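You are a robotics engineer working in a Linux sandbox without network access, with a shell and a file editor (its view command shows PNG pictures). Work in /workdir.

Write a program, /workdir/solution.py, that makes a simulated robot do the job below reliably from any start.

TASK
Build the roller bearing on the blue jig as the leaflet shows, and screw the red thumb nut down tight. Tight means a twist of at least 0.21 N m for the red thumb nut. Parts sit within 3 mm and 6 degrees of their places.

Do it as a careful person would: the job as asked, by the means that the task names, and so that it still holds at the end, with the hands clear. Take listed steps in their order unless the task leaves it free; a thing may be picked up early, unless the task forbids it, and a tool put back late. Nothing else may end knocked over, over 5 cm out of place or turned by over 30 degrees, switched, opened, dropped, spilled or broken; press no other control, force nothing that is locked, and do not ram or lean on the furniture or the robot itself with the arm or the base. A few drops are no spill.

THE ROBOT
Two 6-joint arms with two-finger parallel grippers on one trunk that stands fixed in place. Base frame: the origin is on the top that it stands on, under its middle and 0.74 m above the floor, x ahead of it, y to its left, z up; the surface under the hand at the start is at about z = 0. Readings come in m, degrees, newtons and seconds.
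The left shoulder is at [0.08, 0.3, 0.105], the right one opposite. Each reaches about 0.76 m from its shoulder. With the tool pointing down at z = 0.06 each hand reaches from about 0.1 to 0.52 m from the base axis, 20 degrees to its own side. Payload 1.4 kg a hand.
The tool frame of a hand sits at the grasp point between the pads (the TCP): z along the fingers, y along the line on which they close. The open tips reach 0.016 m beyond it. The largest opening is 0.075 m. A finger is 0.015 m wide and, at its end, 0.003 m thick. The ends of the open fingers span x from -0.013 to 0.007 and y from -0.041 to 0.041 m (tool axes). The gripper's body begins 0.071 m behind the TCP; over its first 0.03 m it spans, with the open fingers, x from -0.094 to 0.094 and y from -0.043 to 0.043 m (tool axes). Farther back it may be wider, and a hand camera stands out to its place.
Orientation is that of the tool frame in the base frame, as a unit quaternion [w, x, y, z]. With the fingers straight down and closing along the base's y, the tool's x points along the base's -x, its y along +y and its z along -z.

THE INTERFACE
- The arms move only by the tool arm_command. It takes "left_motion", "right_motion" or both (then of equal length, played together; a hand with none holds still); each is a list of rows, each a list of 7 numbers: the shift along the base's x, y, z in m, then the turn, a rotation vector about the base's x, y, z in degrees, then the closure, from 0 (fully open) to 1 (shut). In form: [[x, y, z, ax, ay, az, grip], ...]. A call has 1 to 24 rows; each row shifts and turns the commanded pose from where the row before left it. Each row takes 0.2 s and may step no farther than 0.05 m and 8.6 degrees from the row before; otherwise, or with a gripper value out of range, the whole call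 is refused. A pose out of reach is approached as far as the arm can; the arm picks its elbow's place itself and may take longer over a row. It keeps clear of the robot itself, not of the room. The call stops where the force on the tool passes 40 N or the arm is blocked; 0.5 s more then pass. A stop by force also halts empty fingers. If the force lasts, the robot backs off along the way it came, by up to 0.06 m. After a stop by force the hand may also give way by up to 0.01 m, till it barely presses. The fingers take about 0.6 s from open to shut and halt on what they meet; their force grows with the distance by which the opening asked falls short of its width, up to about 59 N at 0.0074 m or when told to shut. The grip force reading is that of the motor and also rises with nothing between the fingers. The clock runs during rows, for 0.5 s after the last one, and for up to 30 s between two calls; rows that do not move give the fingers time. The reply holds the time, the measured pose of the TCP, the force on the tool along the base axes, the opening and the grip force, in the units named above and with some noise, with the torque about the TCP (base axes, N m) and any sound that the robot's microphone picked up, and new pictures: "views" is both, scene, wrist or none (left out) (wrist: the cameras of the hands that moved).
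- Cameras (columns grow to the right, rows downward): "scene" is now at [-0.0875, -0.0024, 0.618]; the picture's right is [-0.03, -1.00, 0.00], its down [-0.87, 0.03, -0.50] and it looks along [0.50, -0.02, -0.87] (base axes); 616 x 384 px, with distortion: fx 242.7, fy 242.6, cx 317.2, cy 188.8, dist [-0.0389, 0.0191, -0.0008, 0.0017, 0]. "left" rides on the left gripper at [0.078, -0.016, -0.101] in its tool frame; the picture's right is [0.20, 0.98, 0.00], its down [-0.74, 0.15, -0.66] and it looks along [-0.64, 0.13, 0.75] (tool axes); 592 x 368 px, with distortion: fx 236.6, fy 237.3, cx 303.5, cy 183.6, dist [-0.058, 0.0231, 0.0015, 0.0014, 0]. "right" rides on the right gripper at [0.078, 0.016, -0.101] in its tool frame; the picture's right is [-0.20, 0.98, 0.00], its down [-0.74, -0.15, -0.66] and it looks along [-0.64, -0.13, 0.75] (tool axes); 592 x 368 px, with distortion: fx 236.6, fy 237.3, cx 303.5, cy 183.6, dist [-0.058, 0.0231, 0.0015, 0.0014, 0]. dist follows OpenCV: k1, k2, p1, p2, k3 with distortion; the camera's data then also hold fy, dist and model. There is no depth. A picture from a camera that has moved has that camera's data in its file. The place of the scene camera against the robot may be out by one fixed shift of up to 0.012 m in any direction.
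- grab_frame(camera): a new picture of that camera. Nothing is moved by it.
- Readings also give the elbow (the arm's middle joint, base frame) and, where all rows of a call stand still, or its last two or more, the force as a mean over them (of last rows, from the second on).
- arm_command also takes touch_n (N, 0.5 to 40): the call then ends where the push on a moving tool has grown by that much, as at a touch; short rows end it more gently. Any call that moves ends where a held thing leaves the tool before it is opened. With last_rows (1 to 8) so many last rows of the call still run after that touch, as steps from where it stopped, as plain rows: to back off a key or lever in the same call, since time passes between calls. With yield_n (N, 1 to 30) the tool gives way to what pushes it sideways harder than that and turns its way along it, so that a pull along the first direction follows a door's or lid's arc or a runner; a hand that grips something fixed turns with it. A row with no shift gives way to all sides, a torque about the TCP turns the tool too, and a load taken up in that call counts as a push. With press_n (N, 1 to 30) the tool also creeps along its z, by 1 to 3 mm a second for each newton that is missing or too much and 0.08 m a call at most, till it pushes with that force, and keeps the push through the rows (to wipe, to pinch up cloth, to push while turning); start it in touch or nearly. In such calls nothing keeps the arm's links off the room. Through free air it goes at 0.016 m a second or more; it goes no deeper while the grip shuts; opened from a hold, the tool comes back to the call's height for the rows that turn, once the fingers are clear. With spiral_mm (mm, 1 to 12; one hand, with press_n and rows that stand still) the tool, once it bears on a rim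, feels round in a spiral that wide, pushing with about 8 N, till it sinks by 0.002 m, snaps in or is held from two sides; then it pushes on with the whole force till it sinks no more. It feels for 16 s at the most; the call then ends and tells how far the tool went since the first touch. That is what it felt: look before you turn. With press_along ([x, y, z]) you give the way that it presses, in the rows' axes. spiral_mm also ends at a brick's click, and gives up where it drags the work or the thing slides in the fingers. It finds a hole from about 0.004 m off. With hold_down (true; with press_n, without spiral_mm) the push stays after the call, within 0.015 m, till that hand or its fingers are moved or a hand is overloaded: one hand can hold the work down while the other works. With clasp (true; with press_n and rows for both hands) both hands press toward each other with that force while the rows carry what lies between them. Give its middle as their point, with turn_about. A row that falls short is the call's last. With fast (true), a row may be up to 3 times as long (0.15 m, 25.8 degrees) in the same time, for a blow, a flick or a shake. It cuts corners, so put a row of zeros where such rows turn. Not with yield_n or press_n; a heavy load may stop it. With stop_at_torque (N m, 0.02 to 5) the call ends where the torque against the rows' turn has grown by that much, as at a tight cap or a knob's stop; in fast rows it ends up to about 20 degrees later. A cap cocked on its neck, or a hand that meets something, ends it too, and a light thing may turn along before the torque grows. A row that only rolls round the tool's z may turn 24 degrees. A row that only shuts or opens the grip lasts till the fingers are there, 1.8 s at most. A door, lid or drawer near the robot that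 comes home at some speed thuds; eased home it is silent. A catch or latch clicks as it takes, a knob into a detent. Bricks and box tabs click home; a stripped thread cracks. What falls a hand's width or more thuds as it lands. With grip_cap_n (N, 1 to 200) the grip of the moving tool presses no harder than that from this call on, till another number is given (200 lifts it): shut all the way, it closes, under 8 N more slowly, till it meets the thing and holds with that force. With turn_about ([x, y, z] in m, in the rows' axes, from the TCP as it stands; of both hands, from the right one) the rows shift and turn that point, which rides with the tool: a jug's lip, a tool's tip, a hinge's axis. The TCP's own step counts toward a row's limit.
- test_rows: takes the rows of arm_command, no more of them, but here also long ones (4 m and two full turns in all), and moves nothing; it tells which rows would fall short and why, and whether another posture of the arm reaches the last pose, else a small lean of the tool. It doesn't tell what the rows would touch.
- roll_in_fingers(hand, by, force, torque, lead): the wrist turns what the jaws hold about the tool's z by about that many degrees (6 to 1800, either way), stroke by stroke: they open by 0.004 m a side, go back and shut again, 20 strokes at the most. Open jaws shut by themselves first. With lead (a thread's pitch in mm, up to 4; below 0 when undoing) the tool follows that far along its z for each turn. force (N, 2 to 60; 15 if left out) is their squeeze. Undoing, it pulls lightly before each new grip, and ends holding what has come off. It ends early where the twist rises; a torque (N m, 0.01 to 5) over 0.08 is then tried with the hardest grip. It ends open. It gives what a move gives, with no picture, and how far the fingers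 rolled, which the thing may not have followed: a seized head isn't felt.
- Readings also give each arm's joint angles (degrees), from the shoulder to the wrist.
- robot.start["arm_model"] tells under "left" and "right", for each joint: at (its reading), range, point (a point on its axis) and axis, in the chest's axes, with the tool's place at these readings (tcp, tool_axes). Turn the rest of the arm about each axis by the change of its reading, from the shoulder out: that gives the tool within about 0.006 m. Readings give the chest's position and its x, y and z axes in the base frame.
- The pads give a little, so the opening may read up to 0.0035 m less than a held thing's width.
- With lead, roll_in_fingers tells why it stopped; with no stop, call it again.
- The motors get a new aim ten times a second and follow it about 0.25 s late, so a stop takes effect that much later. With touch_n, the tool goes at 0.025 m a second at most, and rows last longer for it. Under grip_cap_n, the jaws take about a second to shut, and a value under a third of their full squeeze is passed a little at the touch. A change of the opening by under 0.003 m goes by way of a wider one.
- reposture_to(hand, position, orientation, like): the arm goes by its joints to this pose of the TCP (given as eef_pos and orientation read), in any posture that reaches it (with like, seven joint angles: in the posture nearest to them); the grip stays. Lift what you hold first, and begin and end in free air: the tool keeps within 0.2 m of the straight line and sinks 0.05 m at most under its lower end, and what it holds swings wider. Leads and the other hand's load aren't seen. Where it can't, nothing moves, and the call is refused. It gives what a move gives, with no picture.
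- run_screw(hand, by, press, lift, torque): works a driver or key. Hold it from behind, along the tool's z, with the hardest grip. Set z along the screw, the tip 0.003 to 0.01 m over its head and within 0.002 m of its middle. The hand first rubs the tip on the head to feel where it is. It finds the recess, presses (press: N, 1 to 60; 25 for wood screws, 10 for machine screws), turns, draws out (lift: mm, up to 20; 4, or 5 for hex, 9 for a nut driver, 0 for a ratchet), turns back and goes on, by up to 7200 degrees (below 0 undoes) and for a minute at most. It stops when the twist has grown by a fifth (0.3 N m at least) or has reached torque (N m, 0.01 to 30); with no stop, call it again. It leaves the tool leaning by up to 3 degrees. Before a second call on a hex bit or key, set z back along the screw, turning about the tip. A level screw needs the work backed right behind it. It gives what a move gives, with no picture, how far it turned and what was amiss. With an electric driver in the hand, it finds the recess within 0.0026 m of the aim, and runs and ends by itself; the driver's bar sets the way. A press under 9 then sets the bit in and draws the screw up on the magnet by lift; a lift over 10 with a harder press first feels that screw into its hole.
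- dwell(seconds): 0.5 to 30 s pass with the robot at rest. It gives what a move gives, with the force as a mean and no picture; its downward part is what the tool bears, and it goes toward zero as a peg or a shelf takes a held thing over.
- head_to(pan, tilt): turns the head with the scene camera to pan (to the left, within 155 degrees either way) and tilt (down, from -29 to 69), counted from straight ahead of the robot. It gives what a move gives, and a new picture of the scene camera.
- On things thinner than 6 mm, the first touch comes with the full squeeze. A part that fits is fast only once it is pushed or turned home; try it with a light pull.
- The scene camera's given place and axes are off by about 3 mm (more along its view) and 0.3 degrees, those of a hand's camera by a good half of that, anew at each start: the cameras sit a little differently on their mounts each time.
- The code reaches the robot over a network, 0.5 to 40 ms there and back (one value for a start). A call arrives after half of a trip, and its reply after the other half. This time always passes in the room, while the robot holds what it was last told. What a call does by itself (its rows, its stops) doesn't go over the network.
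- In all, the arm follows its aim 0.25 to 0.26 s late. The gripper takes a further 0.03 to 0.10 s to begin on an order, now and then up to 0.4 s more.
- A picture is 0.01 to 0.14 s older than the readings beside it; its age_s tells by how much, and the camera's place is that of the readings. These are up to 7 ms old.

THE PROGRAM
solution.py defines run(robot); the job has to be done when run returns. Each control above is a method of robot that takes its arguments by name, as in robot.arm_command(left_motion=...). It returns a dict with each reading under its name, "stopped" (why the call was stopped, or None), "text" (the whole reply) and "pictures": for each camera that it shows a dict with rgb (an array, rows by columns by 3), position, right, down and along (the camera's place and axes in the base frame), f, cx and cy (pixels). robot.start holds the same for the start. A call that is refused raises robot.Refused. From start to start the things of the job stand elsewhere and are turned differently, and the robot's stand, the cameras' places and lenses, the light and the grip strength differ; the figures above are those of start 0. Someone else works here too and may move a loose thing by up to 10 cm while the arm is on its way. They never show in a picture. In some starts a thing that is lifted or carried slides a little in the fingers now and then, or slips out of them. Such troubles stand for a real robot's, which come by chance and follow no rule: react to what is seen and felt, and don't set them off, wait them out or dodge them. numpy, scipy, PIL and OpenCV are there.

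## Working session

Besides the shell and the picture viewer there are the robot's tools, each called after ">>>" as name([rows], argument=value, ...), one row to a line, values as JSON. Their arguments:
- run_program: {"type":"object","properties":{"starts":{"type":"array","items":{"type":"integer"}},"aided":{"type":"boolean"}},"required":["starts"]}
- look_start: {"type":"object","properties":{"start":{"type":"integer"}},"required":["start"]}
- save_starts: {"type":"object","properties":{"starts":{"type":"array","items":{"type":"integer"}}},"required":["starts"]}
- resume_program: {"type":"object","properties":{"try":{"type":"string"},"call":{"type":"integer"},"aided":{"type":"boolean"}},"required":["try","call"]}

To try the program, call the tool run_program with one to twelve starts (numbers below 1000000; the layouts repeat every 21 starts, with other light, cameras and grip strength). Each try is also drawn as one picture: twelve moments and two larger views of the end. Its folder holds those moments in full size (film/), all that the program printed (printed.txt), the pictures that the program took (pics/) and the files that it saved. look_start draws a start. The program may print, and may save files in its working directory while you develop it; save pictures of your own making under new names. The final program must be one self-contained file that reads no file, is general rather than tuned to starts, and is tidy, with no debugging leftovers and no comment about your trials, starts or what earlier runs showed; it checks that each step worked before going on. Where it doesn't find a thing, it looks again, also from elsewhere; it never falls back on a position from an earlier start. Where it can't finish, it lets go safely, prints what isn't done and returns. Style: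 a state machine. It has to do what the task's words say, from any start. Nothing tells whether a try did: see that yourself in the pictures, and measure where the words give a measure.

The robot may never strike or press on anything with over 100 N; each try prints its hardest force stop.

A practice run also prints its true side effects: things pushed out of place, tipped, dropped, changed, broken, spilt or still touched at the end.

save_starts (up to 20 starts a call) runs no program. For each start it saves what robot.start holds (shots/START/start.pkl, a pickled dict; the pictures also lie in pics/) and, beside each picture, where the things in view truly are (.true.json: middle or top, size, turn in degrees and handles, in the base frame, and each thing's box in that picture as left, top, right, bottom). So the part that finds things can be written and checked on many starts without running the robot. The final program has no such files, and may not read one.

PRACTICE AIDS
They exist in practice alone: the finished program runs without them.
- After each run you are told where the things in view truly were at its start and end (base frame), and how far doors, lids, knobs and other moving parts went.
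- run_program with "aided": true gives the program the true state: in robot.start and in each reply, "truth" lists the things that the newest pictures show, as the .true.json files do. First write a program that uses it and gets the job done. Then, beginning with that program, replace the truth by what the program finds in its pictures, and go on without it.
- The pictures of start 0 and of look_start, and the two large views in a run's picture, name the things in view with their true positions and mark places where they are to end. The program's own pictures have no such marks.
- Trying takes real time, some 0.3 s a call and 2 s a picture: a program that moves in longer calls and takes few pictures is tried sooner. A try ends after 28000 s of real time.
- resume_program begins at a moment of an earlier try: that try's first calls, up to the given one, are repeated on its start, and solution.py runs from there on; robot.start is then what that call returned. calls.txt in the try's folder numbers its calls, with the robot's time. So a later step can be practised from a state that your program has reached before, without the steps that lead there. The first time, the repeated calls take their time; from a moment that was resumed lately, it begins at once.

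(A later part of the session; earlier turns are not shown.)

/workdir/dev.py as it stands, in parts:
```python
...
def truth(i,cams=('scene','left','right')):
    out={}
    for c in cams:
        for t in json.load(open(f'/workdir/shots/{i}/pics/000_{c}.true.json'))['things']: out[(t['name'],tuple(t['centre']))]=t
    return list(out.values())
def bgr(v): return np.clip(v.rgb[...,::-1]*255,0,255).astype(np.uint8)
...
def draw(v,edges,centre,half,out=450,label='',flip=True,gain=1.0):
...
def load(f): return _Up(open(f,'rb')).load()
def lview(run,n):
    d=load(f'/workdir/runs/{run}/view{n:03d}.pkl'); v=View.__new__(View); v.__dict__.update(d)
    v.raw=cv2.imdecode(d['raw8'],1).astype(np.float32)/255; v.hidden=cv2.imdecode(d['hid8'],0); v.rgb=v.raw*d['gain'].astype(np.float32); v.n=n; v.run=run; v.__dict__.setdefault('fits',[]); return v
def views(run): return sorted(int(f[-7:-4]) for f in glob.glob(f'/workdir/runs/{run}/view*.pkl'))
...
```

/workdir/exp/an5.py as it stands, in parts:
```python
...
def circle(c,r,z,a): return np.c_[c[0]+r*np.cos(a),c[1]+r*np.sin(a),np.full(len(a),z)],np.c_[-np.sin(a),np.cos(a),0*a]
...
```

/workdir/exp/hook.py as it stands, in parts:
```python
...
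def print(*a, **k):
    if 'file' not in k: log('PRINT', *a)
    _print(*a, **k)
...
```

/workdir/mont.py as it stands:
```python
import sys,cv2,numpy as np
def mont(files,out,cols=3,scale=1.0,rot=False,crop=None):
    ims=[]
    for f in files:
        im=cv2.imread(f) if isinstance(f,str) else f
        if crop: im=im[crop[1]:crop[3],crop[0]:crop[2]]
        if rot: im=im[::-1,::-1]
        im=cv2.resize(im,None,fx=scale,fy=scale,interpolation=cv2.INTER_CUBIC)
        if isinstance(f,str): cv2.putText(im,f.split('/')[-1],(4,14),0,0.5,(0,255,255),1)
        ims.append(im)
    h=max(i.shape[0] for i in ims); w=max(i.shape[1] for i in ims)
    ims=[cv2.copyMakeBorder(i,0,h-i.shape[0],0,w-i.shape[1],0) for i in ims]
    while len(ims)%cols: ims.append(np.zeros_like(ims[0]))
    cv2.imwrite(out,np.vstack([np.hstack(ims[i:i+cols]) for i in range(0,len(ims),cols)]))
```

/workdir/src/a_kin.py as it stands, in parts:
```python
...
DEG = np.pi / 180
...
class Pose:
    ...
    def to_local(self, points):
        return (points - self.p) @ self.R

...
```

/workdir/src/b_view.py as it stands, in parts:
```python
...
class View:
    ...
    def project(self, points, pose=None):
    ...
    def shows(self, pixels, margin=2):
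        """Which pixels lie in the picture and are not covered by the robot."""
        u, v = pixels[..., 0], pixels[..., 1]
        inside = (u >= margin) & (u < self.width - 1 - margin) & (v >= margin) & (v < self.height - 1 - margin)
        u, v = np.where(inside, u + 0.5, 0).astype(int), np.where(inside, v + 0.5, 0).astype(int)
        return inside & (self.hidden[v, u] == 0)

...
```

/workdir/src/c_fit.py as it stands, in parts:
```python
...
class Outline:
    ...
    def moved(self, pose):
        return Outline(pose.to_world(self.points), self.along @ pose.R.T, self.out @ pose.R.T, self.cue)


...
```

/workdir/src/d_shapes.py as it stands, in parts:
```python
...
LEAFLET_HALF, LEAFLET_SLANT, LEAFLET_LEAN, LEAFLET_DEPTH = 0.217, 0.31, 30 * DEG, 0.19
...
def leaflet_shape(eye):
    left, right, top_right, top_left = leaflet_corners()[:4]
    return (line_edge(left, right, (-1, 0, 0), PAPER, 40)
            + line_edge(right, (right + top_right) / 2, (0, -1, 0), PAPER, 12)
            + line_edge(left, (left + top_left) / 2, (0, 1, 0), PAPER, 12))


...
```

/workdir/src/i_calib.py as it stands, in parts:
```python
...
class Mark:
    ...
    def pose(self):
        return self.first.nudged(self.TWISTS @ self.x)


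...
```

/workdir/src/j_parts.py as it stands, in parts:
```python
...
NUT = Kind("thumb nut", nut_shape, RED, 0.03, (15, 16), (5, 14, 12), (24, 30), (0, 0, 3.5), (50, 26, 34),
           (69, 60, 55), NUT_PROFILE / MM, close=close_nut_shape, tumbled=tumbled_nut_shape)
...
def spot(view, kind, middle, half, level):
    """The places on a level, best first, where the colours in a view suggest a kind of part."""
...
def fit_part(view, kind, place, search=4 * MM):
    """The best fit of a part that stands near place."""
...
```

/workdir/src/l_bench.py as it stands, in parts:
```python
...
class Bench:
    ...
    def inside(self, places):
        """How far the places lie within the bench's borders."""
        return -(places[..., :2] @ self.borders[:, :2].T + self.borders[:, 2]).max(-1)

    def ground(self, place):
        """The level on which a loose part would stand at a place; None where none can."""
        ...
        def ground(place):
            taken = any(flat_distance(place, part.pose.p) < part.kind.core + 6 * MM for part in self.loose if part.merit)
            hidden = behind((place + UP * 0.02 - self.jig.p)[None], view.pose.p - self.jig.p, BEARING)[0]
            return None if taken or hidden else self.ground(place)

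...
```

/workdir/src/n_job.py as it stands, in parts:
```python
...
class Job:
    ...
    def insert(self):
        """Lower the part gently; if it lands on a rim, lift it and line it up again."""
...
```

```bash
cd /workdir && cat src/m_plan.py
```

```text
# --------------------------------------------------------------------------
# Choosing hands, grips and places
# --------------------------------------------------------------------------

CARRY_LEVEL = CLUTTER_TOP + 0.015
OVER_STUD = STUD[3] + 0.012
YAWS = np.arange(0, 360, 15) * DEG
PITCHES = np.array([0, 5, -5, 10, -10, 15, -15, 22, -22, 30, -30, 40, 50]) * DEG
PITCH_COST, DETOUR_COST, MISHAP_COST = 1 / (8 * DEG), 2.0, 2.5
LET_GO, HIGHEST_FALL = 6 * MM, 35 * MM
STRETCHED = -33 * DEG
STROKE_STEP = 8 * DEG
ALIKE = np.repeat([0.02, 20 * DEG], 3)
HOOK = np.array([-5, 4.7, 2.5]) * MM   # where the back of a shut finger bears on a ring that it draws


def park_posture(name):
    swing = SIDE[name] * 100 * DEG
    return inverse(name, Pose(arm_base(name) * [1, 1, 0] + heading(swing) * 0.28 + UP * 0.15, tool_axes(swing, 10 * DEG)))


@dataclass(eq=False)
class Stand:
    """Where a hand takes or leaves a part: the part's pose, and the posture high above."""

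    pose: Pose
    above: np.ndarray
    cost: float


@dataclass(eq=False)
class Move:
    """A part's way: direct to the jig, or else to a better place on the bench."""

    hand: Hand
    part: Part
    grip: Pose
    pick: Stand
    cost: float
    direct: bool = True


def cheapest(options):
    return min(filter(None, options), key=lambda option: option.cost, default=None)


def best_stand(hand, space, poses, grip, opening, rise, least, dislike=lambda pose: 0.0):
    """Of the poses of a part held by grip, the one that the hand serves best; None if none."""
    options, points = [], hand_points(hand.name, opening)
    for pose in poses:
        q = hand.posture(pose @ grip, exact=False)
        if q is not None:
            cramped, stretched = max(0.0, 1 - joint_room(q) / (6 * DEG)), max(0.0, STRETCHED - q[2]) / (8 * DEG)
            options.append((0.1 * q[5] ** 2 + 0.3 * cramped + stretched + dislike(pose), pose, q))
    best = None
    for cost, pose, q in sorted(options, key=lambda option: option[0]):
        if best and cost > best.cost:
            break
        tool = pose @ grip
        gap = space.gap(tool.to_world(points) + UP * np.array([0, 0.012, 0.03])[:, None, None]).min()
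        cost += 2 * max(0.0, 1 - gap / (2.5 * least))
        if gap > least and (best is None or cost < best.cost):
            above = hand.raised(tool, rise, exact=False)
            room = 0.0 if above is None else space.room(hand.eye, [q, (q + above) / 2, above], points, among_parts=True)
            if room > 3 * MM:
                best = cheapest([best, Stand(pose, above, cost + np.interp(room / MM, (3, 11, 25), (10, 2, 0)))])
    return best


def alike_poses(kind, pose):
    """The poses about its axis in which a part is as it is in this one."""
    return [pose @ Pose(R=rot_z(yaw)) for yaw in (np.arange(0, 2 * np.pi - 0.01, kind.turn) if kind.turn else YAWS)]


def overturned_grip(kind, pitch, side):
    _, beside, depth = kind.pinch
    pad = Pose((0.0, side * beside, depth if abs(pitch) > np.pi / 2 else kind.height - depth), tool_axes(0.0, pitch))
    return Pose(R=rot_z(kind.turn / 2)) @ pad @ Pose(-PAD)


def righting(kind, grip):
    """(cost, pose) of letting an overturned part go so that it falls on its foot.

    Where the hand can't get low enough for that, a part that is thick enough is left on its side.
    """
    options, sides = [], [-np.pi / 2, np.pi / 2] * int(kind.height > kind.radius / 2)
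    for lean in [*np.linspace(-kind.tipping, kind.tipping, 25), *sides]:
        pose = lying(kind, rot_vec(grip.R[:, 1] * lean))
        fall = max(0.0, 5 * MM - (pose @ grip).to_world(hand_points("left", 0.0))[:, 2].min())
        options.append(((fall + HIGHEST_FALL * (abs(lean) > kind.tipping)) / MM + 5 * abs(lean), pose.shifted(UP * fall)))
    return min(options, key=lambda option: option[0])


def grips_of(kind, edgewise=False):
    """(cost, grip) of the ways to hold a part; if edgewise, also by the edges of the pads.

    A fallen roller is taken aslant, to be stood up; if it is hemmed in, it is
    first taken from above, by its side or by its ends, to a free place.
    """
    sides = (1, -1) if kind.pinch[1] else (1,)
    if kind is FALLEN:
        return ([(cost, grip_pose(kind.pinch, pitch * DEG)) for cost, pitch in ((0, -35), (0, 40), (2, -29), (2, 33))]
                + [(12 + abs(pitch) * PITCH_COST + ahead, Pose(R=rot_z(turn)) @ grip_pose(kind.pinch + [ahead * MM, 0, 0], pitch))
                   for pitch in PITCHES[:9] for turn in (0, np.pi / 2) for ahead in (0, 4)])
    if isinstance(kind, Overturned):
        grips = [overturned_grip(kind, pitch, side) for pitch in np.arange(-175, 180, 5) * DEG for side in sides]
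        return sorted(((righting(kind, grip)[0], grip) for grip in grips), key=lambda option: option[0])
    return [(abs(pitch) * PITCH_COST + abs(ahead), grip_pose(kind.pinch * [1, side, 1] + [ahead * MM, 0, 0], pitch))
            for ahead in ((0, 4, -4) if edgewise else (0,)) for pitch in PITCHES for side in sides]


def resting_poses(kind, grip):
    """The poses in which a part may be left at the origin; a fallen roller held aslant then all but stands."""
    leans = [righting(kind, grip)[1] if isinstance(kind, Overturned) else Pose()]
    if kind is FALLEN and abs(grip.R[0, 2]) > np.sin(25.5 * DEG):
        turns = np.sign(grip.R[0, 2]) * np.array([80, 73]) * DEG
        leans = [Pose(UP * (ROLLER.height / 2 * abs(np.sin(a)) + ROLLER.radius * np.cos(a)), rot_y(a)) @ Pose(-UP * ROLLER.radius)
                 for a in turns]
    return [Pose(R=rot_z(yaw)) @ lean for lean in leans for yaw in YAWS]


def hook_pose(hand, rim, back, side):
    """The steepest pose of the shut fingers that reach over a ring's rim to draw it back; None if it is too far."""
    for pitch in np.arange(20, 66, 2) * DEG:
        R = tool_axes(np.arctan2(-back[1], -back[0]), pitch) @ rot_z(side * np.pi / 2)
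        tool = Pose(rim - R @ (HOOK * [1, -np.sign(R[2, 1]), 1]), R)
        postures = [hand.posture(tool.shifted(UP * height), exact=False) for height in (0.0, 0.015)]
        if all(q is not None and q[2] > 1.9 * STRETCHED for q in postures):
            return tool
    return None


def viewing_posture(hand, place, yaw, lean, tilt, distance):
    """The posture in which a hand's camera looks at a place; the angles, in degrees, count from the way out to it."""
    out = unit((place - arm_base(hand.name)) * [1, 1, 0])
    R = rot_vec((np.cross(out, UP) * lean + out * tilt) * DEG) @ tool_axes(np.arctan2(out[1], out[0]) + yaw * DEG)
    q = hand.posture(Pose(place - R @ hand.eye.mount.to_world(UP * distance), R), exact=False)
    return q if joint_room(q) > 3 * DEG else None


class Planner:
    """Works out how the parts get from the bench to the jig."""

    def __init__(self, bench, hands):
        self.bench, self.hands = bench, hands
        self.mishaps, self.bad_places = [], []

    @property
    def builder(self):
        return min(self.hands, key=lambda hand: flat_distance(arm_base(hand.name), self.bench.jig.p))

    def other(self, hand):
        return next(other for other in self.hands if other is not hand)

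    def space(self, hand, fine=False, taken=None):
        """The obstacles for a hand; it works among the parts only while the other is parked."""
        space, other = self.bench.space(fine, taken), self.other(hand)
        space.add_arm(other.eye, park_posture(other.name) if fine else other.arm.q)
        return space

    def taking(self, hand, part, grip, near=None):
        """The stand for taking a part, turned about like near if that is given; with level jaws, and unlike those that failed."""
        def dislike(pose):
            failures = sum(move.hand is hand and (np.abs((move.pick.pose @ move.grip).twist_to(pose @ grip)) < ALIKE).all()
                           for move in self.mishaps)
            return MISHAP_COST * failures + PITCH_COST * abs(pose.R[2] @ grip.R[:, 1])

        poses = alike_poses(part.kind, part.pose)
        poses = poses if near is None else [max(poses, key=lambda pose: pose.R[:, 0] @ near.R[:, 0])]
        return best_stand(hand, self.space(hand, True, part), [pose for pose in poses if abs(pose.R[2] @ grip.R[:, 1]) < 0.4], grip,
                          part.kind.widths[0], CARRY_LEVEL, 1.5 * MM if near or part.pose.p[2] else 3 * MM, dislike)

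    def stroke(self, hand, grip):
        """The longest run of yaws, clockwise, through which a hand can turn the nut with a grip."""
        space, points, jig = self.space(hand, True), hand_points(hand.name, NUT.widths[0]), self.bench.jig.p
        out, runs = jig - arm_base(hand.name), [[]]
        for yaw in np.arctan2(out[1], out[0]) + np.arange(16, -17, -1) * STROKE_STEP:
            postures = [hand.posture(Pose(jig + UP * level, rot_z(yaw)) @ grip, exact=False) for level in (NUT.seat, NUT.release)]
            if all(q is not None and q[2] > 1.5 * STRETCHED for q in postures) and space.room(hand.eye, postures[:1], points) > 8 * MM:
                runs[-1].append(yaw)
            else:
                runs.append([])
        return max(runs, key=len)

    def entering(self, hand, kind, grip):
        """The stand for building a part in; its pose is the one at which the part enters."""
        jig, place = self.bench.jig, self.bench.entry(kind)
        out = unit((place - jig.p) * [1, 1, 0]) * (kind is ROLLER)
        poses, cost = alike_poses(kind, Pose(place, rot_z(jig.yaw if kind.turn else 0.0))), 0.0
        if kind is NUT:
            stroke = self.stroke(hand, grip)
            poses, cost = [Pose(place, rot_z(yaw)) for yaw in stroke[:len(stroke) // 2]], 30 / (len(stroke) + 1)
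        return best_stand(hand, self.space(hand, True), poses, grip,
                          kind.widths[2] + LET_GO, OVER_STUD - kind.entry, 1.5 * MM,
                          lambda pose: cost + 0.4 * (out @ out - pose.R[:, 0] @ out))

    def touching(self, hand, point):
        """The stand, with its grip, at which the shut fingertips touch a point on the jig; their slanting side is best outside."""
        space, poses, out = self.space(hand, True), [Pose(point, rot_z(yaw)) for yaw in YAWS], (point - self.bench.jig.p) / PITCH_RADIUS
        for pitch in PITCHES:
            grip = grip_pose(np.zeros(3), pitch)
            stand = best_stand(hand, space, poses, grip, 0.0, max(OVER_STUD - point[2], 0.015), 1.5 * MM,
                               lambda pose: max(0.0, -pose.R[:, 0] @ out))
            if stand:
                return stand, grip
        raise Setback(f"the {hand.name} fingertips cannot get at the work")

    def entries(self, kind):
        """(cost, hand, grip) of the ways to build a part in, cheapest first."""
        found = []
        for hand in self.hands:
            for cost, grip in grips_of(kind):
                stand = self.entering(hand, kind, grip)
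                found += [(cost + stand.cost, hand, grip)] if stand else []
        return sorted(found, key=lambda entry: entry[0])

    def direct(self, entries, parts, limit):
        """The cheapest move, under limit, of one of the parts straight to the jig."""
        best = None
        for cost, hand, grip in entries:
            for part in parts:
                pick = cost < limit and self.taking(hand, part, grip)
                if pick and cost + pick.cost < limit:
                    best = Move(hand, part, grip, pick, cost + pick.cost)
                    limit = best.cost - 0.1
        return best

    def free_room(self, part, places):
        """How much room is left around a part that stands at each of the places."""
        shunned = [column(arm_base(name), 0.12, 0.1) for name in SIDE] + [leaflet_wedge(self.bench.leaflet, 0.07)]
        return least_gap(self.bench.solids([part]) + STAND + shunned, places * [1, 1, 0] + UP * 4 * MM) - part.kind.radius

    def leaving(self, hand, part, grip):
        """The stand at which a hand leaves a part on the bench, where the builder gets it with ease."""
        places = block(np.arange(0.12, 0.56, 0.015), np.arange(-0.6, 0.6, 0.015), [0.0])
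        room = np.minimum(self.free_room(part, places), self.bench.inside(places) - part.kind.radius - 0.03)
        reach, own, way = (np.hypot(*(places - p)[:, :2].T) for p in (arm_base(self.builder.name), arm_base(hand.name), part.pose.p))
        costs = np.maximum(0, 1 - room / 0.04) * 2 + ((reach - 0.3) / 0.17) ** 4 + way
        costs += sum(MISHAP_COST * (np.hypot(*(places - place)[:, :2].T) < 0.07) for place in self.bad_places)
        order = [k for k in np.argsort(costs) if room[k] > 0.02 and 0.18 < reach[k] < 0.48 and own[k] < 0.7]
        space, poses, failed = self.space(hand, True, part), resting_poses(part.kind, grip), []
        for k in order:
            if all(flat_distance(places[k], place) > 0.025 for place in failed):
                stand = best_stand(hand, space, [pose.shifted(places[k]) for pose in poses], grip,
                                   part.kind.widths[2] + LET_GO, CARRY_LEVEL, 3 * MM)
                if stand:
                    return Stand(stand.pose, stand.above, stand.cost + costs[k] - way[k])
                failed.append(places[k])
        return None

    def relay(self, part, hands):
        """The cheapest move of a part to a place from which it goes to the jig with ease."""
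        best = None
        for hand in hands:
            for cost, grip in grips_of(part.kind, edgewise=True):
                pick = (best is None or cost / 4 < best.cost) and self.taking(hand, part, grip)
                stand = pick and self.leaving(hand, part, grip)
                if stand:
                    best = cheapest([best, Move(hand, part, grip, pick, cost / 4 + pick.cost + stand.cost, False)])
        return best

    def drawing(self, hand, part):
        """The tool's poses by which a hand draws a far ring toward its shoulder, as far as the way is free."""
        space, points, kind = self.space(hand, True, part), hand_points(hand.name, 0.0), part.kind
        toward, runs = arm_base(hand.name) - part.pose.p, [[]]
        for turn, side in product((0, 15, -15, 30, -30) if kind.tube[0] > 0.02 else (), (1, -1)):
            back, tools = heading(np.arctan2(toward[1], toward[0]) + turn * DEG), []
            for place in part.pose.p + np.outer(np.arange(0, np.linalg.norm(toward) - 0.58, 0.015), back):
                tool = hook_pose(hand, place + back * kind.tube[0] + UP * kind.height, back, side)
                if (tool is None or self.free_room(part, place) < 5 * MM or self.bench.inside(place) < kind.radius
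                        or space.room(hand.eye, [hand.posture(tool.shifted(UP * 0.01), exact=False)], points) < 0.01):
                    break
                tools.append(tool)
            runs.append(tools)
        return max(runs, key=len) if max(map(len, runs)) > 2 else None

    def next_move(self, busy, loose):
        """The next move of one of the loose parts; the hand that is busy brings over what it can before it makes way."""
        kind = self.bench.next_kind
        parts = [part for part in loose if part.kind is kind]
        entries = self.entries(kind)
        if not entries:
            return None
        limit = entries[0][0] + DETOUR_COST
        mine = self.direct([entry for entry in entries if entry[1] is busy], parts, limit)
        if mine:
            return mine
        stranded = [part for part in parts if not part.brought and not self.direct(entries, [part], limit)]
        if busy is not self.builder:
            for part in stranded:
                move = self.relay(part, [busy])
                if move and move.cost < (4 if len(stranded) == len(parts) else 2):
                    return move
        stranded += [part for part in loose if part.kind.righted is kind and part not in parts]
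        return (self.direct(entries, parts, limit) or next(filter(None, (self.relay(part, self.hands) for part in stranded)), None)
                or self.direct(entries, parts, np.inf))

    def sighting_postures(self, hand, count):
        """Postures from which the hand's camera sees the marks, chosen to tell most about the arm."""
        space, points, options = self.space(hand), hand_points(hand.name, FULL_OPENING), []
        for mark in self.bench.marks:
            for *angles, distance in product((-90, -45, 0, 45, 90), (0, 25), (-12, 12), (0.2, 0.29)):
                q = viewing_posture(hand, mark.pose.p, *angles, distance)
                if q is not None and space.room(hand.eye, [q], points) > 0.025:
                    slope = hand.eye.slopes((q, np.zeros(6), NO_LOAD), mark.pose.p)[0] * Eye.DOUBT
                    options.append((q, slope / np.repeat([2 * MM * distance / 0.2, 0.5 * DEG], 3)[:, None]))
        known, chosen = np.eye(len(Eye.DOUBT)), []
        while options and len(chosen) < count:
            q, slope = options.pop(np.argmax([np.linalg.slogdet(known + s.T @ s)[1] for _, s in options]))
            known += slope.T @ slope
            chosen.append(q)
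        return sorted(chosen, key=lambda q: q[5])

    def outlooks(self, start):
        """(hand, posture, place) from which the hands' cameras look at the jig from all sides and over all of the bench.

        Those near start come first.
        """
        jig, space, options = self.bench.jig.p, self.bench.space(), []
        targets = [(jig, yaw) for yaw in (-90, 0, 90)] + [(start * [1, 1, 0], yaw) for yaw in (-50, 50)]
        places = block(np.arange(0.1, 0.8, 0.16), np.arange(-0.64, 0.7, 0.16), [0.0])
        targets += [(place, (-40, 40)[k % 2]) for k, place in enumerate(places) if self.bench.inside(place) > -0.05]
        for place, yaw in targets:
            hands = sorted(self.hands, key=lambda hand: flat_distance(arm_base(hand.name), place) - 0.1 * (hand is self.builder))
            ways = ((hand, viewing_posture(hand, place, yaw, lean, 0, distance))
                    for hand in hands for lean, distance in ((0, 0.26), (-15, 0.24), (15, 0.36)))
            options += islice(((hand, q, place) for hand, q in ways
                               if q is not None and space.room(hand.eye, [q], hand_points(hand.name, FULL_OPENING)) > 0.025), 1)
        order = [(self.builder, None, start)]
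        while options:
            hand, _, last = order[-1]
            costs = [flat_distance(place, start) + flat_distance(place, last) + 0.3 * (other is not hand) for other, _, place in options]
            order.append(options.pop(np.argmin(costs)))
        return order[1:]
```

```bash
cd /workdir && cat src/j_parts.py src/j_tumble.py; grep -n "KNOWN" runs/045_start164/trace.txt | cut -c1-330 | head -3; awk -F'[][]' '$2+0>=320 && $2+0<=420' runs/045_start164/trace.txt | grep "KNOWN\|move " | grep -v "KNOWN \[\] true \[\]\|move None" | cut -c1-200
```

```text
# --------------------------------------------------------------------------
# The loose parts
# --------------------------------------------------------------------------


@dataclass(eq=False)
class Kind:
    """A kind of part.  Lengths are given in mm."""

    name: str
    shape: object   # its outline, see fit_outline
    cue: object     # its colour against the bench
    mass: float
    size: tuple     # radius and height
    face: tuple     # bore, radius and height of the flat ring by which it is spotted
    beside: tuple   # radii between which the bench shows around that ring
    pinch: tuple    # where the fingertips hold it: ahead of its axis, beside it, above its foot
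    widths: tuple   # the opening on the way to it, the least and the most when it is held
    levels: tuple   # its foot above the jig's plate: where it enters, is let go, and is seated
    profile: tuple = ()   # see turned_shape
    turn: float = 0.0   # after what turn it looks the same; 0 if it is round
    close: object = None   # its outline on the jig, if that differs
    held: object = None    # its outline in the fingers, if that differs again
    tumbled: object = None   # its outline from any side, if that is more than its profile
    righted: object = None   # the kind that it is once it stands on its foot

    def __post_init__(self):
        for name in ("size", "face", "beside", "pinch", "widths", "levels", "profile"):
            setattr(self, name, np.array(getattr(self, name)) * MM)
        self.close = self.close or self.shape
        self.held = self.held or self.close
        self.tumbled = self.tumbled or partial(turned_shape, self.profile)
        self.righted = self.righted or self
        self.radius, self.height = self.size
        self.core = self.radius if self.face[0] else 7.5 * MM
        self.tube = (max(self.face[0] - 1 * MM, 0.0), self.radius, 0.0, self.height)
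        self.entry, self.release, self.seat = self.levels + PLATE_TOP


class Overturned(Kind):
    """A kind of part on its side or on its head; from a lean of tipping it still falls on its foot.

    pinch here ends with how far the middles of the pads go past the end from which they come.
    """

    def __init__(self, kind, pinch, widths, tipping):
        vars(self).update(vars(kind), name="overturned " + kind.name, held=kind.tumbled,
                          pinch=np.array(pinch) * MM, widths=np.array(widths) * MM, tipping=tipping * DEG)


INNER = Kind("inner ring", inner_ring_shape, STEEL, 0.29, (32.5, 31), (23, 28.5, 31), (35, 42), (0, 0, 11.5), (75, 53, 60),
             (44.5, 0, 0), (22.6, 32.3, 5, 28.8, 31), held=partial(ring_silhouette, (27.9, 32.3, 31, 22.5, 0.3, 0.3)))
CAGE = Kind("cage", cage_shape, BRASS, 0.15, (41.5, 27), (32, 43, 12), (54, 62), (27.4, 0, 9), (75, 57, 67),
            (5, 0, 0), (33.2, 41.5, 5), POCKET_STEP, tumbled=tumbled_cage_shape)
ROLLER = Kind("roller", roller_shape, STEEL, 0.035, (7.5, 25), (0, 6, 25), (11, 17), (0, 0, 15.5), (32, 10, 16),
              (28, 17.5, 5), held=held_roller_shape)
OUTER = Kind("outer ring", outer_ring_shape, STEEL, 0.47, (50, 36), (45, 49.5, 36), (53, 59), (-4, 47.2, 20), (26, 1.5, 8),
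             (30, 12, 0), (44.4, 49.7, 36), held=partial(ring_silhouette, (50, 50, 36, 44.3, 0.9, 1.1)))
ANGLE = Kind("angle ring", angle_ring_shape, STEEL, 0.14, (32.5, 14), (23, 30, 12), (36, 43), (0, 0, 6.8), (75, 50, 66),
             (44.5, 31, 31), (22.6, 32.3, 5, 28, 14), held=partial(ring_silhouette, (27.7, 32.5, 14, 22.5, 0.25, 0.75)))
DISC = Kind("clamp disc", disc_shape, BLACK, 0.17, (27, 10), (6, 23, 8), (32, 38), (0, 0, 2.2), (72, 48, 55),
            (69, 45, 45), (4.6, 26.8, 10), close=close_disc_shape, held=held_disc_shape)
NUT = Kind("thumb nut", nut_shape, RED, 0.03, (15, 16), (5, 14, 12), (24, 30), (0, 0, 3.5), (50, 26, 34),
           (69, 60, 55), NUT_PROFILE / MM, close=close_nut_shape, tumbled=tumbled_nut_shape)
FALLEN = Kind("fallen roller", fallen_roller_shape, BRIGHT, 0.035, (14, 15), (0, 7, 13), (17, 23), (0, 0, 2), (36, 10, 27),
              (0, 0, 0), turn=np.pi, righted=ROLLER)
KINDS = (OUTER, CAGE, INNER, ANGLE, DISC, NUT, ROLLER)
ROLLERS = (ROLLER, FALLEN)
SAME_BOTH_WAYS = ROLLERS + (OUTER, DISC)
OVERTURNED = {kind.righted: kind for kind in (
    Overturned(INNER, (0, 0, 10), (75, 53, 67), 55), Overturned(CAGE, (0, 37.3, 6), (28, 4, 14), 62),
    Overturned(OUTER, (0, 47.2, 9), (28, 1.5, 12), 55), Overturned(ANGLE, (0, 0, 3), (75, 50, 67), 70),
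    Overturned(DISC, (0, 0, 3), (72, 48, 55), 65), Overturned(NUT, (0, 0, 5), (50, 26, 34), 60))}


class Part:
    """A part as it was last seen; pose is that of the middle of its foot."""

    def __init__(self, kind, pose, merit=1.0, tumbled=False):
        self.kind, self.pose, self.merit, self.tumbled, self.brought = kind, pose, merit, tumbled, False

    def become(self, other):
        self.kind, self.pose, self.merit, self.tumbled = other.kind, other.pose, max(other.merit, self.merit), other.tumbled

    def leave(self, pose):
        """Take note that the part was let go on the bench in this pose."""
        on_side = abs(pose.R[2, 0]) < 0.5 if self.kind is FALLEN else pose.tilt > 80 * DEG
        self.tumbled, self.brought = on_side and self.kind is not FALLEN, True
        self.pose = pose if self.tumbled else upright(pose @ Pose(UP * self.kind.height / 2))
        self.kind = self.kind if on_side else self.kind.righted

    def obstacle(self, pose):
        kind = self.kind
        if kind is FALLEN:
            return capsule(*pose.to_world(block((-6 * MM, 6 * MM), [0], [ROLLER.radius])), 9 * MM)
        return drum(pose, kind.radius, kind.height) if self.tumbled else column(pose.p, kind.radius, pose.p[2] + kind.height)


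def turns_of(kind):
    """Turns about its axis, from one of which a fit finds how a part is turned."""
    return np.arange(-2, 3) * kind.turn / 5 if kind.turn else [0.0]


def lying(kind, R):
    """The pose of a part that is turned by R and lies with its middle above the origin."""
    middle = kind.radius * np.hypot(*R[:2, 2]) + kind.height / 2 * abs(R[2, 2])
    return Pose(UP * middle - R[:, 2] * kind.height / 2, R)


def spot(view, kind, middle, half, level):
    """The places on a level, best first, where the colours in a view suggest a kind of part."""
    plan = Plan(view, level + kind.face[2], middle, half)
    shade = plan.rgb @ kind.cue
    inside, beside = plan.ring(*kind.face[:2]), plan.ring(*kind.beside)
    shares = [plan.total(1, kernel) for kernel in (inside, beside)]
    score = (plan.mean(shade, inside, 0.01) - plan.mean(shade, beside, 0.01)) * (np.minimum(*shares) > 0.4)
    if not level:
        score *= ramp(plan.mean(plan.bench(), beside, 0.01), 0.15, 0.45)
    return [place + UP * level for place, _ in plan.peaks(score, 0.04, max(kind.radius / 2, 0.012), 40)]


def fit_part(view, kind, place, search=4 * MM):
    """The best fit of a part that stands near place."""
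    pose = Pose(place)
    if kind.turn:
        shifts = grid_shifts(search + 2 * MM, 1.5 * MM)
        pose = max((Pose(place, rot_z(turn)) for turn in np.arange(0, kind.turn, 5 * DEG)),
                   key=lambda p: match_scores(view, kind.shape(p.to_local(view.pose.p)).moved(p), shifts).max())
    depth = 1.5 * MM if kind.radius > 0.02 else 0.1 * MM
    spread = np.array([8 * MM, 8 * MM, depth, 0.005, 0.005, 0.1 if kind.turn else 1e-4])
    return fit_outline(view, kind.shape, pose, spread, search, reaches=(2.5, 2, 2), slack=1.1 * MM)


def identify(view, kind, place, search=4 * MM, expected=False):
    """The part of a kind that a view shows near place, or None."""
    fit = fit_part(view, kind, place, search)
    if fit.support > (0.6 if expected else 0.85 if kind in ROLLERS else 0.72) and fit.count >= (24 if kind is FALLEN else 14):
        return Part(kind, upright(fit.pose, place[2]), fit.support * min(1, fit.count / 24) * (0.9 if place[2] else 1))
    return None


def recognise(view, part):
    """A known part as a view shows it, or None; a roller may turn out to lie, or to stand."""
    found = [identify(view, part.kind, part.pose.p, 10 * MM, expected=True)]
    if part.kind in ROLLERS and not (found[0] and found[0].merit > 0.95):
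        found.append(identify(view, FALLEN if part.kind is ROLLER else ROLLER, part.pose.p, 12 * MM))
    return best_seen(found)


def best_seen(parts):
    return max(filter(None, parts), key=lambda part: part.merit, default=None)


def find_parts(view, kinds, middle, half, ground, level=0.0):
    """The parts of these kinds that a view shows on a level around middle.

    ground(place) gives the level on which a part can stand there, or None.
    """
    found = []
    for kind in kinds:
        places = [place for place in spot(view, kind, middle, half, level) if ground(place) == level]
        if kind in ROLLERS:
            places = [place for place in places if all(flat_distance(place, big.pose.p) > big.kind.radius + 0.012
                                                       for big in found if big.kind not in ROLLERS)]
        found += filter(None, (identify(view, kind, place) for place in places[:{ROLLER: 20, FALLEN: 8}.get(kind, 3)]))
    return distinct(found)


def distinct(parts):
    """Of parts that would stand in the same place, the one that was seen best."""
    kept = []
    for part in sorted(parts, key=lambda p: (p.kind in ROLLERS, -p.merit)):
        if all(flat_distance(part.pose.p, other.pose.p) > part.kind.core + other.kind.core - 1.5 * MM
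               for other in kept if not (part.tumbled or other.tumbled)):
            kept.append(part)
    return kept


# --------------------------------------------------------------------------
# Finding a part that has tumbled and may lie any way, on anything
# --------------------------------------------------------------------------

CELL, HUNTING_GROUND = 3 * MM, 0.14
EDGE_WAYS = sphere_points(80)[:40]


def edge_votes(view, cue, cells):
    """How well a view bears out an edge along each of EDGE_WAYS through each of the cells."""
    pixels = view.project(cells.reshape(-1, cells.shape[2], 3)).astype(np.float32)
    slope = np.dstack(np.gradient(cv2.GaussianBlur(view.rgb @ cue, (0, 0), 0.7)))
    strength = ramp(np.linalg.norm(slope, axis=2), 0.003, 0.02) * (cv2.dilate(view.hidden, None) == 0)
    along, rays = unit(slope) * [1, -1], (np.mgrid[:view.width, :view.height].T - view.middle) / view.focal
    votes = [strength * ((unit(way[:2] - way[2] * rays) * along).sum(2) ** 8 - 0.27) for way in EDGE_WAYS @ view.pose.R]
    return np.array([cv2.remap(cv2.GaussianBlur(vote.astype(np.float32), (0, 0), 0.8), pixels, None, cv2.INTER_LINEAR)
                     for vote in votes]).reshape(-1, *cells.shape[:3])


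def credible(views, kind, pose, things):
    """Whether a part in this pose rests on something and shows two views a face; seen edgewise, it fits any straight edge."""
    rims = pose.to_world(part_points(kind))
    facing = [abs(unit(pose.to_local(view.pose.p))[2]) > 0.3 and view.shows(view.project(rims)).mean() > 0.6 for view in views]
    return sum(facing) > 1 and min(rims[:, 2].min(), least_gap(things, rims).min()) < 5 * MM


def likely_poses(views, kind, middle, things):
    """The poses near middle, best first, in which a part would show the edges that views show outside the things."""
    pad = int(np.hypot(kind.radius, kind.height / 2) / CELL) + 2
    size = np.array([2 * HUNTING_GROUND, 2 * HUNTING_GROUND, kind.seat + 0.02]) // CELL
    cells = np.moveaxis(np.indices((size + 2 * pad).astype(int)), 0, -1) * CELL + (middle - HUNTING_GROUND - pad * CELL) * [1, 1, 0]
    votes, gaps = sum(edge_votes(view, kind.cue, cells) for view in views) / len(views), least_gap(things, cells)
    votes[:, gaps < 1.5 * MM], votes[:, gaps < -3 * MM] = 0.0, -0.5
    found = []
    for axis in sphere_points(300)[:150 if kind in SAME_BOTH_WAYS else 300]:
        pose = lying(kind, rot_z(np.arctan2(axis[1], axis[0])) @ rot_y(np.arccos(axis[2])))
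        edges = joined([turned_shape(kind.profile, pose.to_local(view.pose.p - middle)) for view in views]).moved(pose)
        edges = edges[np.linspace(0, len(edges) - 1, 90).astype(int)]
        corners, ways = np.round(edges.points / CELL) + [pad, pad, 0], np.abs(edges.along @ EDGE_WAYS.T).argmax(1)
        scores = sum(votes[way, i:x, j:y, k:z] for way, (i, j, k, x, y, z) in zip(ways, np.c_[corners, corners + size].astype(int)))
        found.append((scores.max(), pose.shifted(cells[pad:, pad:][np.unravel_index(scores.argmax(), scores.shape)])))
    return [pose for _, pose in sorted(found, key=lambda entry: -entry[0]) if credible(views, kind, pose, things)]


def fit_tumbled(views, kind, pose, covers):
    """The part of a kind that the views show in about that pose, or None; a single view tells neither its height nor its tilt."""
    covers = [cover for cover in covers if flat_distance(cover[0].p, pose.p) < cover[1][1] + kind.radius + 0.04]
    if len(views) > 1:
        spread, search = np.kron(np.eye(2), pose.R) * [5 * MM, 5 * MM, 5 * MM, 0.2, 0.2, 0.1 if kind.turn else 1e-4], 0.0
    else:
        spread, search = np.array([3 * MM, 3 * MM, 0.2 * MM, 0.005, 0.005, 0.02]), 5 * MM
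    fit = fit_outline(views[0], kind.tumbled, pose, spread, search, pose.to_world(UP * kind.height / 2), covers,
                      (4, 3, 3, 2, 2), 0.8 * MM, views[1:])
    merit = fit.support * min(1, fit.count * MM / (1.5 * kind.radius * len(views)))
    if merit > (0.45 if kind is CAGE else 0.55):
        return Part(kind if fit.pose.tilt < 35 * DEG else OVERTURNED[kind], fit.pose, merit, tumbled=True)
    return None
55:[ 15   48.1]    KNOWN [('inner ring', False, array([262., 293.,  16.]), 0, 1.0)] true []
128:[ 31   79.6]    KNOWN [('cage', False, array([444., -44.,  14.]), 0, 0.99)] true []
981:[267  548.6]    KNOWN [('outer ring', False, array([412., 285.,  18.]), 0, 1.0)] true []
[384  966.1]    KNOWN [('overturned thumb nut', True, array([261., 150.,  26.]), 89, 0.58)] true []
[384  966.1]    move ('left', 'overturned thumb nut', array([269.27, 150.27,  25.56]), 'pitch -40', 'cost 1.56', 'q', array([-55.76, -28.14,  52.49,  34.76,  39.07, -41.72]), 'direct', False) cpu 3.4
[386  988.0]    KNOWN [('thumb nut', True, array([323.,   5.,  17.]), 32, 0.7)] true []
[386  988.0]    move ('right', 'thumb nut', array([323.42,   9.24,   9.83]), 'pitch 0', 'cost 1.00', 'q', array([ 44.13,  11.81,  13.24,  37.67,  23.1 , -37.65]), 'direct', False) cpu 2.1
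[402 1151.2]    KNOWN [('overturned thumb nut', True, array([227., -25.,  14.]), 110, 0.61)] true []
[402 1151.2]    move ('right', 'overturned thumb nut', array([234.84, -24.95,  17.05]), 'pitch 85', 'cost 2.63', 'q', array([ 82.13,   6.9 ,  25.18,  55.41, -23.23, -95.66]), 'direct', False) cpu 4.5
```

```bash
cd /workdir && cat dev.py | head -80; cat exp/q23.py; ls runs/045_start164 | head -20; ls runs/045_start164/film
```

```text
from scipy.optimize import least_squares
import glob,pickle,json,sys,time
exec(''.join(open(f).read() for f in sorted(glob.glob('/workdir/src/*.py'))))
np.set_printoptions(precision=4,suppress=True,linewidth=200)
from mont import mont
def start(i): return pickle.load(open(f'/workdir/shots/{i}/start.pkl','rb'))
def truth(i,cams=('scene','left','right')):
    out={}
    for c in cams:
        for t in json.load(open(f'/workdir/shots/{i}/pics/000_{c}.true.json'))['things']: out[(t['name'],tuple(t['centre']))]=t
    return list(out.values())
def bgr(v): return np.clip(v.rgb[...,::-1]*255,0,255).astype(np.uint8)
def tool_read(r,h):
    q=r[h+'_orientation']; return Pose(r[h+'_eef_pos'],Rotation.from_quat([*q[1:],q[0]]).as_matrix())
def draw(v,edges,centre,half,out=450,label='',flip=True,gain=1.0):
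    uv=v.project(np.array(centre)[None])[0]; s=out/(2*half*v.focal[0]/v.pose.to_local(np.array(centre))[2]); f=-s if flip else s
    M=np.array([[f,0,out/2-f*uv[0]],[0,f,out/2-f*uv[1]]]); b=np.clip(bgr(v)*gain,0,255).astype(np.uint8); im=cv2.warpAffine(b,M,(out,out),flags=cv2.INTER_CUBIC)
    cols=[(0,0,255),(255,0,255),(0,255,255),(255,128,0)]
    for k,e in enumerate(edges):
        if e is None: continue
        pts=e.points if hasattr(e,'points') else e
        if len(pts)==0: continue
        for p in v.project(pts)@M[:,:2].T+M[:,2]: cv2.circle(im,tuple(int(t) for t in (p*8).round()),8,cols[k%4],-1,cv2.LINE_AA,3)
    cv2.putText(im,label,(4,16),0,0.5,(0,255,255),1); return im
class _Up(pickle.Unpickler):
    def persistent_load(self,k): return None if k=='robot' else k[1] if isinstance(k,tuple) else globals()[k]
def load(f): return _Up(open(f,'rb')).load()
def lview(run,n):
    d=load(f'/workdir/runs/{run}/view{n:03d}.pkl'); v=View.__new__(View); v.__dict__.update(d)
    v.raw=cv2.imdecode(d['raw8'],1).astype(np.float32)/255; v.hidden=cv2.imdecode(d['hid8'],0); v.rgb=v.raw*d['gain'].astype(np.float32); v.n=n; v.run=run; v.__dict__.setdefault('fits',[]); return v
def views(run): return sorted(int(f[-7:-4]) for f in glob.glob(f'/workdir/runs/{run}/view*.pkl'))
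def overlay(v,scale=1.0,label=''):
    im=cv2.resize(bgr(v),None,fx=scale,fy=scale,interpolation=cv2.INTER_CUBIC)
    for who,nm,p0,p1,cam,sup in v.fits:
        if nm not in globals(): continue
        e=globals()[nm](p1.to_local(cam.p)).moved(p1)
        for p in (v.project(e.points,cam)+0.5)*scale-0.5:
            if abs(p).max()<1e4: cv2.circle(im,tuple(int(t) for t in (p*8).round()),7,(0,0,255) if sup>0.7 else (255,0,255),-1,cv2.LINE_AA,3)
    im=im[::-1,::-1].copy(); cv2.putText(im,f'{v.n} {v.phase} {label}',(4,16),0,0.5,(0,255,255),1); return im
def plot(series,w=600,h=260,label='',lim=None):
    im=np.full((h,w,3),255,np.uint8); X=np.concatenate([s[0] for s in series]); Y=np.concatenate([s[1] for s in series])
    x0,x1,y0,y1=X.min(),X.max(),*(lim or (Y.min(),Y.max()))
    for k,(x,y) in enumerate(series):
        p=np.c_[10+(np.array(x)-x0)/(x1-x0+1e-9)*(w-20),h-10-(np.array(y)-y0)/(y1-y0+1e-9)*(h-30)].astype(np.int32); c=[(0,0,255),(255,0,0),(0,150,0),(0,150,200),(150,0,150)][k%5]
        cv2.polylines(im,[p],False,c,1,cv2.LINE_AA)
        for t in p: cv2.circle(im,tuple(int(u) for u in t),2,c,-1)
    cv2.putText(im,f'{label} x {x0:.2f}..{x1:.2f} y {y0:.2f}..{y1:.2f}',(4,14),0,0.45,(0,0,0),1); cv2.rectangle(im,(0,0),(w-1,h-1),(0,0,0)); return im
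def close(v,half=0.035,out=400,edges=True,centre=None,label=''):
    P=v.tool@v.held if v.held else None; E=[]
    if edges:
        for who,nm,p0,p1,cam,sup in v.fits:
            if nm in globals() and who!='sight': E.append(globals()[nm](p1.to_local(cam.p)).moved(p1))
    c=centre if centre is not None else (P.to_world(UP*v.kind.height/2) if P else v.tool.to_world(np.array([0,0,0.025])))
    return draw(v,E,c,half,out,f'{v.n} {v.phase} {label}')
def follows(run):
    f=open(f'/workdir/runs/{run}/follow.pkl','rb'); out=[]
    while True:
        try: out.append(pickle.load(f))
        except EOFError: return out
import sys; sys.path.insert(0,'/workdir')
from dev import *
run=sys.argv[1]
mont([overlay(lview(run,int(n)),0.75) for n in sys.argv[2:]],'v/a.png',3)
calls.txt
film
film.png
follow.pkl
job014.pkl
job015.pkl
job017.pkl
job019.pkl
job027.pkl
job029.pkl
job030.pkl
job031.pkl
job038.pkl
job040.pkl
job048.pkl
job049.pkl
job050.pkl
job051.pkl
job053.pkl
job054.pkl
00_0s.png
01_48s.png
02_107s.png
03_167s.png
04_260s.png
05_400s.png
06_622s.png
07_670s.png
08_830s.png
09_900s.png
10_1191s.png
11_1420s.png
```

View /workdir/runs/045_start164/film.png

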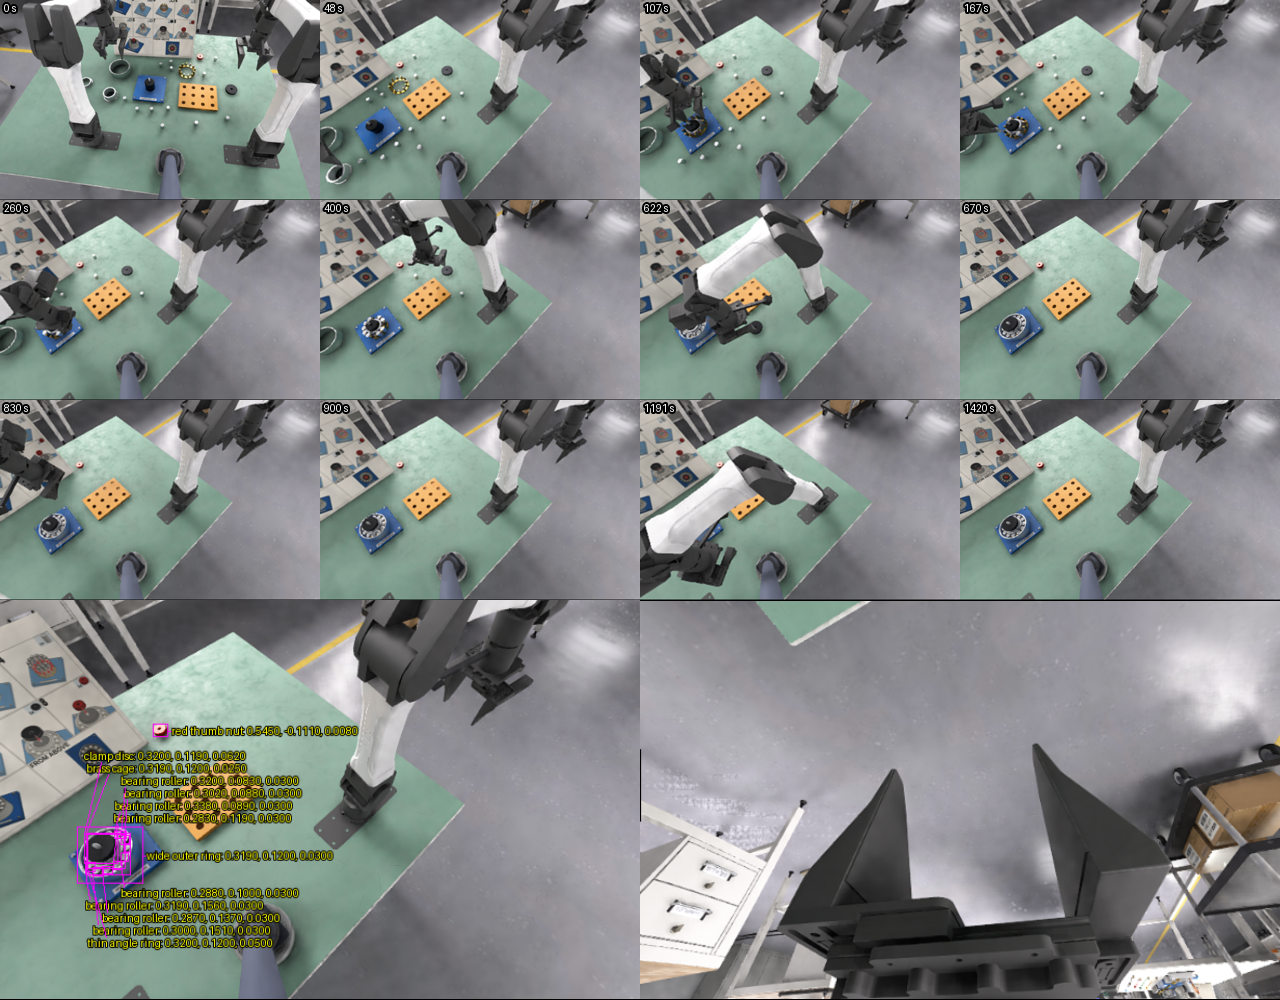

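```bash
cd /workdir && cat > exp/q26.py <<'E'
import sys; sys.path.insert(0,'/workdir')
from dev import *
run='045_start164'
job,name,n=load(f'runs/{run}/job326.pkl')
b=job.bench
P=np.array([0.545,-0.111,0.0])
print('leaflet',b.leaflet.p,b.leaflet.yaw/DEG,'local',b.leaflet.to_local(P),'ground',b.ground(P),LEAFLET_HALF, b.inside(P))
ims=[]
for n in views(run):
    if n<322 and n>14: continue
    v=lview(run,n)
    uv=v.project(P[None])
    if v.shows(uv)[0] and v.pose.to_local(P)[2]>0.05:
        f=fit_part(v,NUT,P); sp=[p for p in spot(v,NUT,P,(0.05,0.05),0.0)]
        print(n,uv[0].round(),round(v.pose.to_local(P)[2],2),round(f.support,2),f.count,[(p*1000).round()[:2] for p in sp[:2]])
        ims.append(draw(v,[],P,0.12,300,str(n)))
mont(ims[:12],'v/a.png',4)
E
python3 exp/q26.py
```

```text
leaflet [0.5295 0.0923 0.    ] 2.1723634860907475 local [ 0.0078 -0.2038  0.    ] ground None 0.217 0.20499999999999996
339 [504. 252.] 0.34 0.85 51 [array([ 547., -113.]), array([ 595., -117.])]
342 [129. 140.] 0.38 0.98 59 [array([ 531., -103.])]
346 [339. 221.] 0.49 0.98 59 [array([ 547., -111.])]
355 [262. 247.] 0.34 0.98 50 [array([ 549., -111.])]
356 [275. 125.] 0.27 1.0 60 [array([ 549., -109.]), array([543., -61.])]
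357 [320. 156.] 0.32 0.87 52 [array([ 539., -107.])]
358 [571.  96.] 0.19 1.0 23 [array([ 547., -109.])]
361 [544. 253.] 0.35 0.72 33 [array([ 547., -107.])]
385 [139. 103.] 0.39 0.78 47 [array([ 533., -101.])]
386 [504. 250.] 0.34 0.75 45 [array([ 547., -113.]), array([ 595., -117.])]
396 [129. 141.] 0.38 0.95 57 [array([ 531., -103.])]
400 [339. 220.] 0.49 0.95 57 [array([ 547., -113.])]
410 [261. 249.] 0.34 0.94 44 [array([ 547., -111.])]
411 [274. 128.] 0.27 1.0 60 [array([ 549., -107.]), array([543., -61.])]
412 [321. 156.] 0.32 0.87 52 [array([ 539., -107.])]
413 [571. 101.] 0.19 1.0 25 [array([ 547., -107.])]
416 [543. 253.] 0.35 0.74 32 [array([ 549., -103.])]
```

```bash
cd /workdir && grep -n "leaflet\|LEAFLET" src/[a-k]*.py | cut -c1-220; sed -n '/^def leaflet_shape/,/^def /p' src/d_shapes.py; sed -n '/^def leaflet_wedge/,/^def /p' src/g_space.py; cat > exp/q27.py <<'E'
import sys; sys.path.insert(0,'/workdir')
from dev import *
run='045_start164'
job,name,n=load(f'runs/{run}/job326.pkl')
b=job.bench
print(views(run)[:14])
print([t for t in truth(164%21) if 'leaf' in t['name']])
ims=[]
for n in views(run)[:3]+[356]:
    v=lview(run,n)
    e=leaflet_shape(b.leaflet.to_local(v.pose.p)).moved(b.leaflet)
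    im=bgr(v).copy()
    for p in v.project(e.points): cv2.circle(im,tuple(int(t) for t in p),1,(0,0,255),-1)
    ims.append(cv2.resize(im,(616,384)))
mont(ims,'v/a.png',2)
E
python3 exp/q27.py
```

```text
src/d_shapes.py:23:LEAFLET_HALF, LEAFLET_SLANT, LEAFLET_LEAN, LEAFLET_DEPTH = 0.217, 0.31, 30 * DEG, 0.19
src/d_shapes.py:79:def leaflet_corners():
src/d_shapes.py:80:    rise = np.array([np.sin(LEAFLET_LEAN), 0, np.cos(LEAFLET_LEAN)]) * LEAFLET_SLANT
src/d_shapes.py:81:    left, right = np.array([0, LEAFLET_HALF, 0]), np.array([0, -LEAFLET_HALF, 0])
src/d_shapes.py:82:    return np.array([left, right, right + rise, left + rise, left + [LEAFLET_DEPTH, 0, 0], right + [LEAFLET_DEPTH, 0, 0]])
src/d_shapes.py:85:def leaflet_shape(eye):
src/d_shapes.py:86:    left, right, top_right, top_left = leaflet_corners()[:4]
src/e_survey.py:96:def find_leaflet(view, jig):
src/e_survey.py:97:    """The leaflet's pose: its foot is a long border between bench and paper that faces the jig."""
src/e_survey.py:108:        score = (plan.mean(paper, band(0.003, 0.03, 0, LEAFLET_HALF)) * plan.mean(bench, band(-0.03, -0.003, 0, LEAFLET_HALF))
src/e_survey.py:109:                 * (1 - 0.5 * plan.mean(paper, band(0.003, 0.03, LEAFLET_HALF + 0.01, LEAFLET_HALF + 0.05), 0.1)))
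src/e_survey.py:116:    return upright(fit_outline(view, leaflet_shape, best[1], ON_BENCH * [2, 2, 1, 1, 1, 1], search=0.03).pose)
src/g_space.py:43:def leaflet_wedge(pose, margin):
src/g_space.py:44:    top = LEAFLET_SLANT * np.cos(LEAFLET_LEAN)
src/g_space.py:45:    normals = np.array([(-np.cos(LEAFLET_LEAN), 0, np.sin(LEAFLET_LEAN)), (1, 0, 0), (0, 1, 0), (0, -1, 0), (0, 0, 1)])
src/g_space.py:46:    sides = np.array([0, LEAFLET_DEPTH, LEAFLET_HALF, LEAFLET_HALF, top]) + margin
def leaflet_shape(eye):
    left, right, top_right, top_left = leaflet_corners()[:4]
    return (line_edge(left, right, (-1, 0, 0), PAPER, 40)
            + line_edge(right, (right + top_right) / 2, (0, -1, 0), PAPER, 12)
            + line_edge(left, (left + top_left) / 2, (0, 1, 0), PAPER, 12))


def finger_shape(opening):
def leaflet_wedge(pose, margin):
    top = LEAFLET_SLANT * np.cos(LEAFLET_LEAN)
    normals = np.array([(-np.cos(LEAFLET_LEAN), 0, np.sin(LEAFLET_LEAN)), (1, 0, 0), (0, 1, 0), (0, -1, 0), (0, 0, 1)])
    sides = np.array([0, LEAFLET_DEPTH, LEAFLET_HALF, LEAFLET_HALF, top]) + margin
    return lambda p: (pose.to_local(p) @ normals.T - sides).max(-1)


STAND = ([capsule(*TRUNK_AXIS, TRUNK_RADIUS), column(np.zeros(3), TRUNK_FOOT, 0.046)]
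         + [slab(Pose(arm_base(hand)), MOUNT_HALF, MOUNT_TOP) for hand in SIDE])


def arm_obstacles(hand, foot, q):
[15, 17, 18, 19, 30, 31, 38, 39, 40, 50, 51, 53, 54, 60]
[]
```

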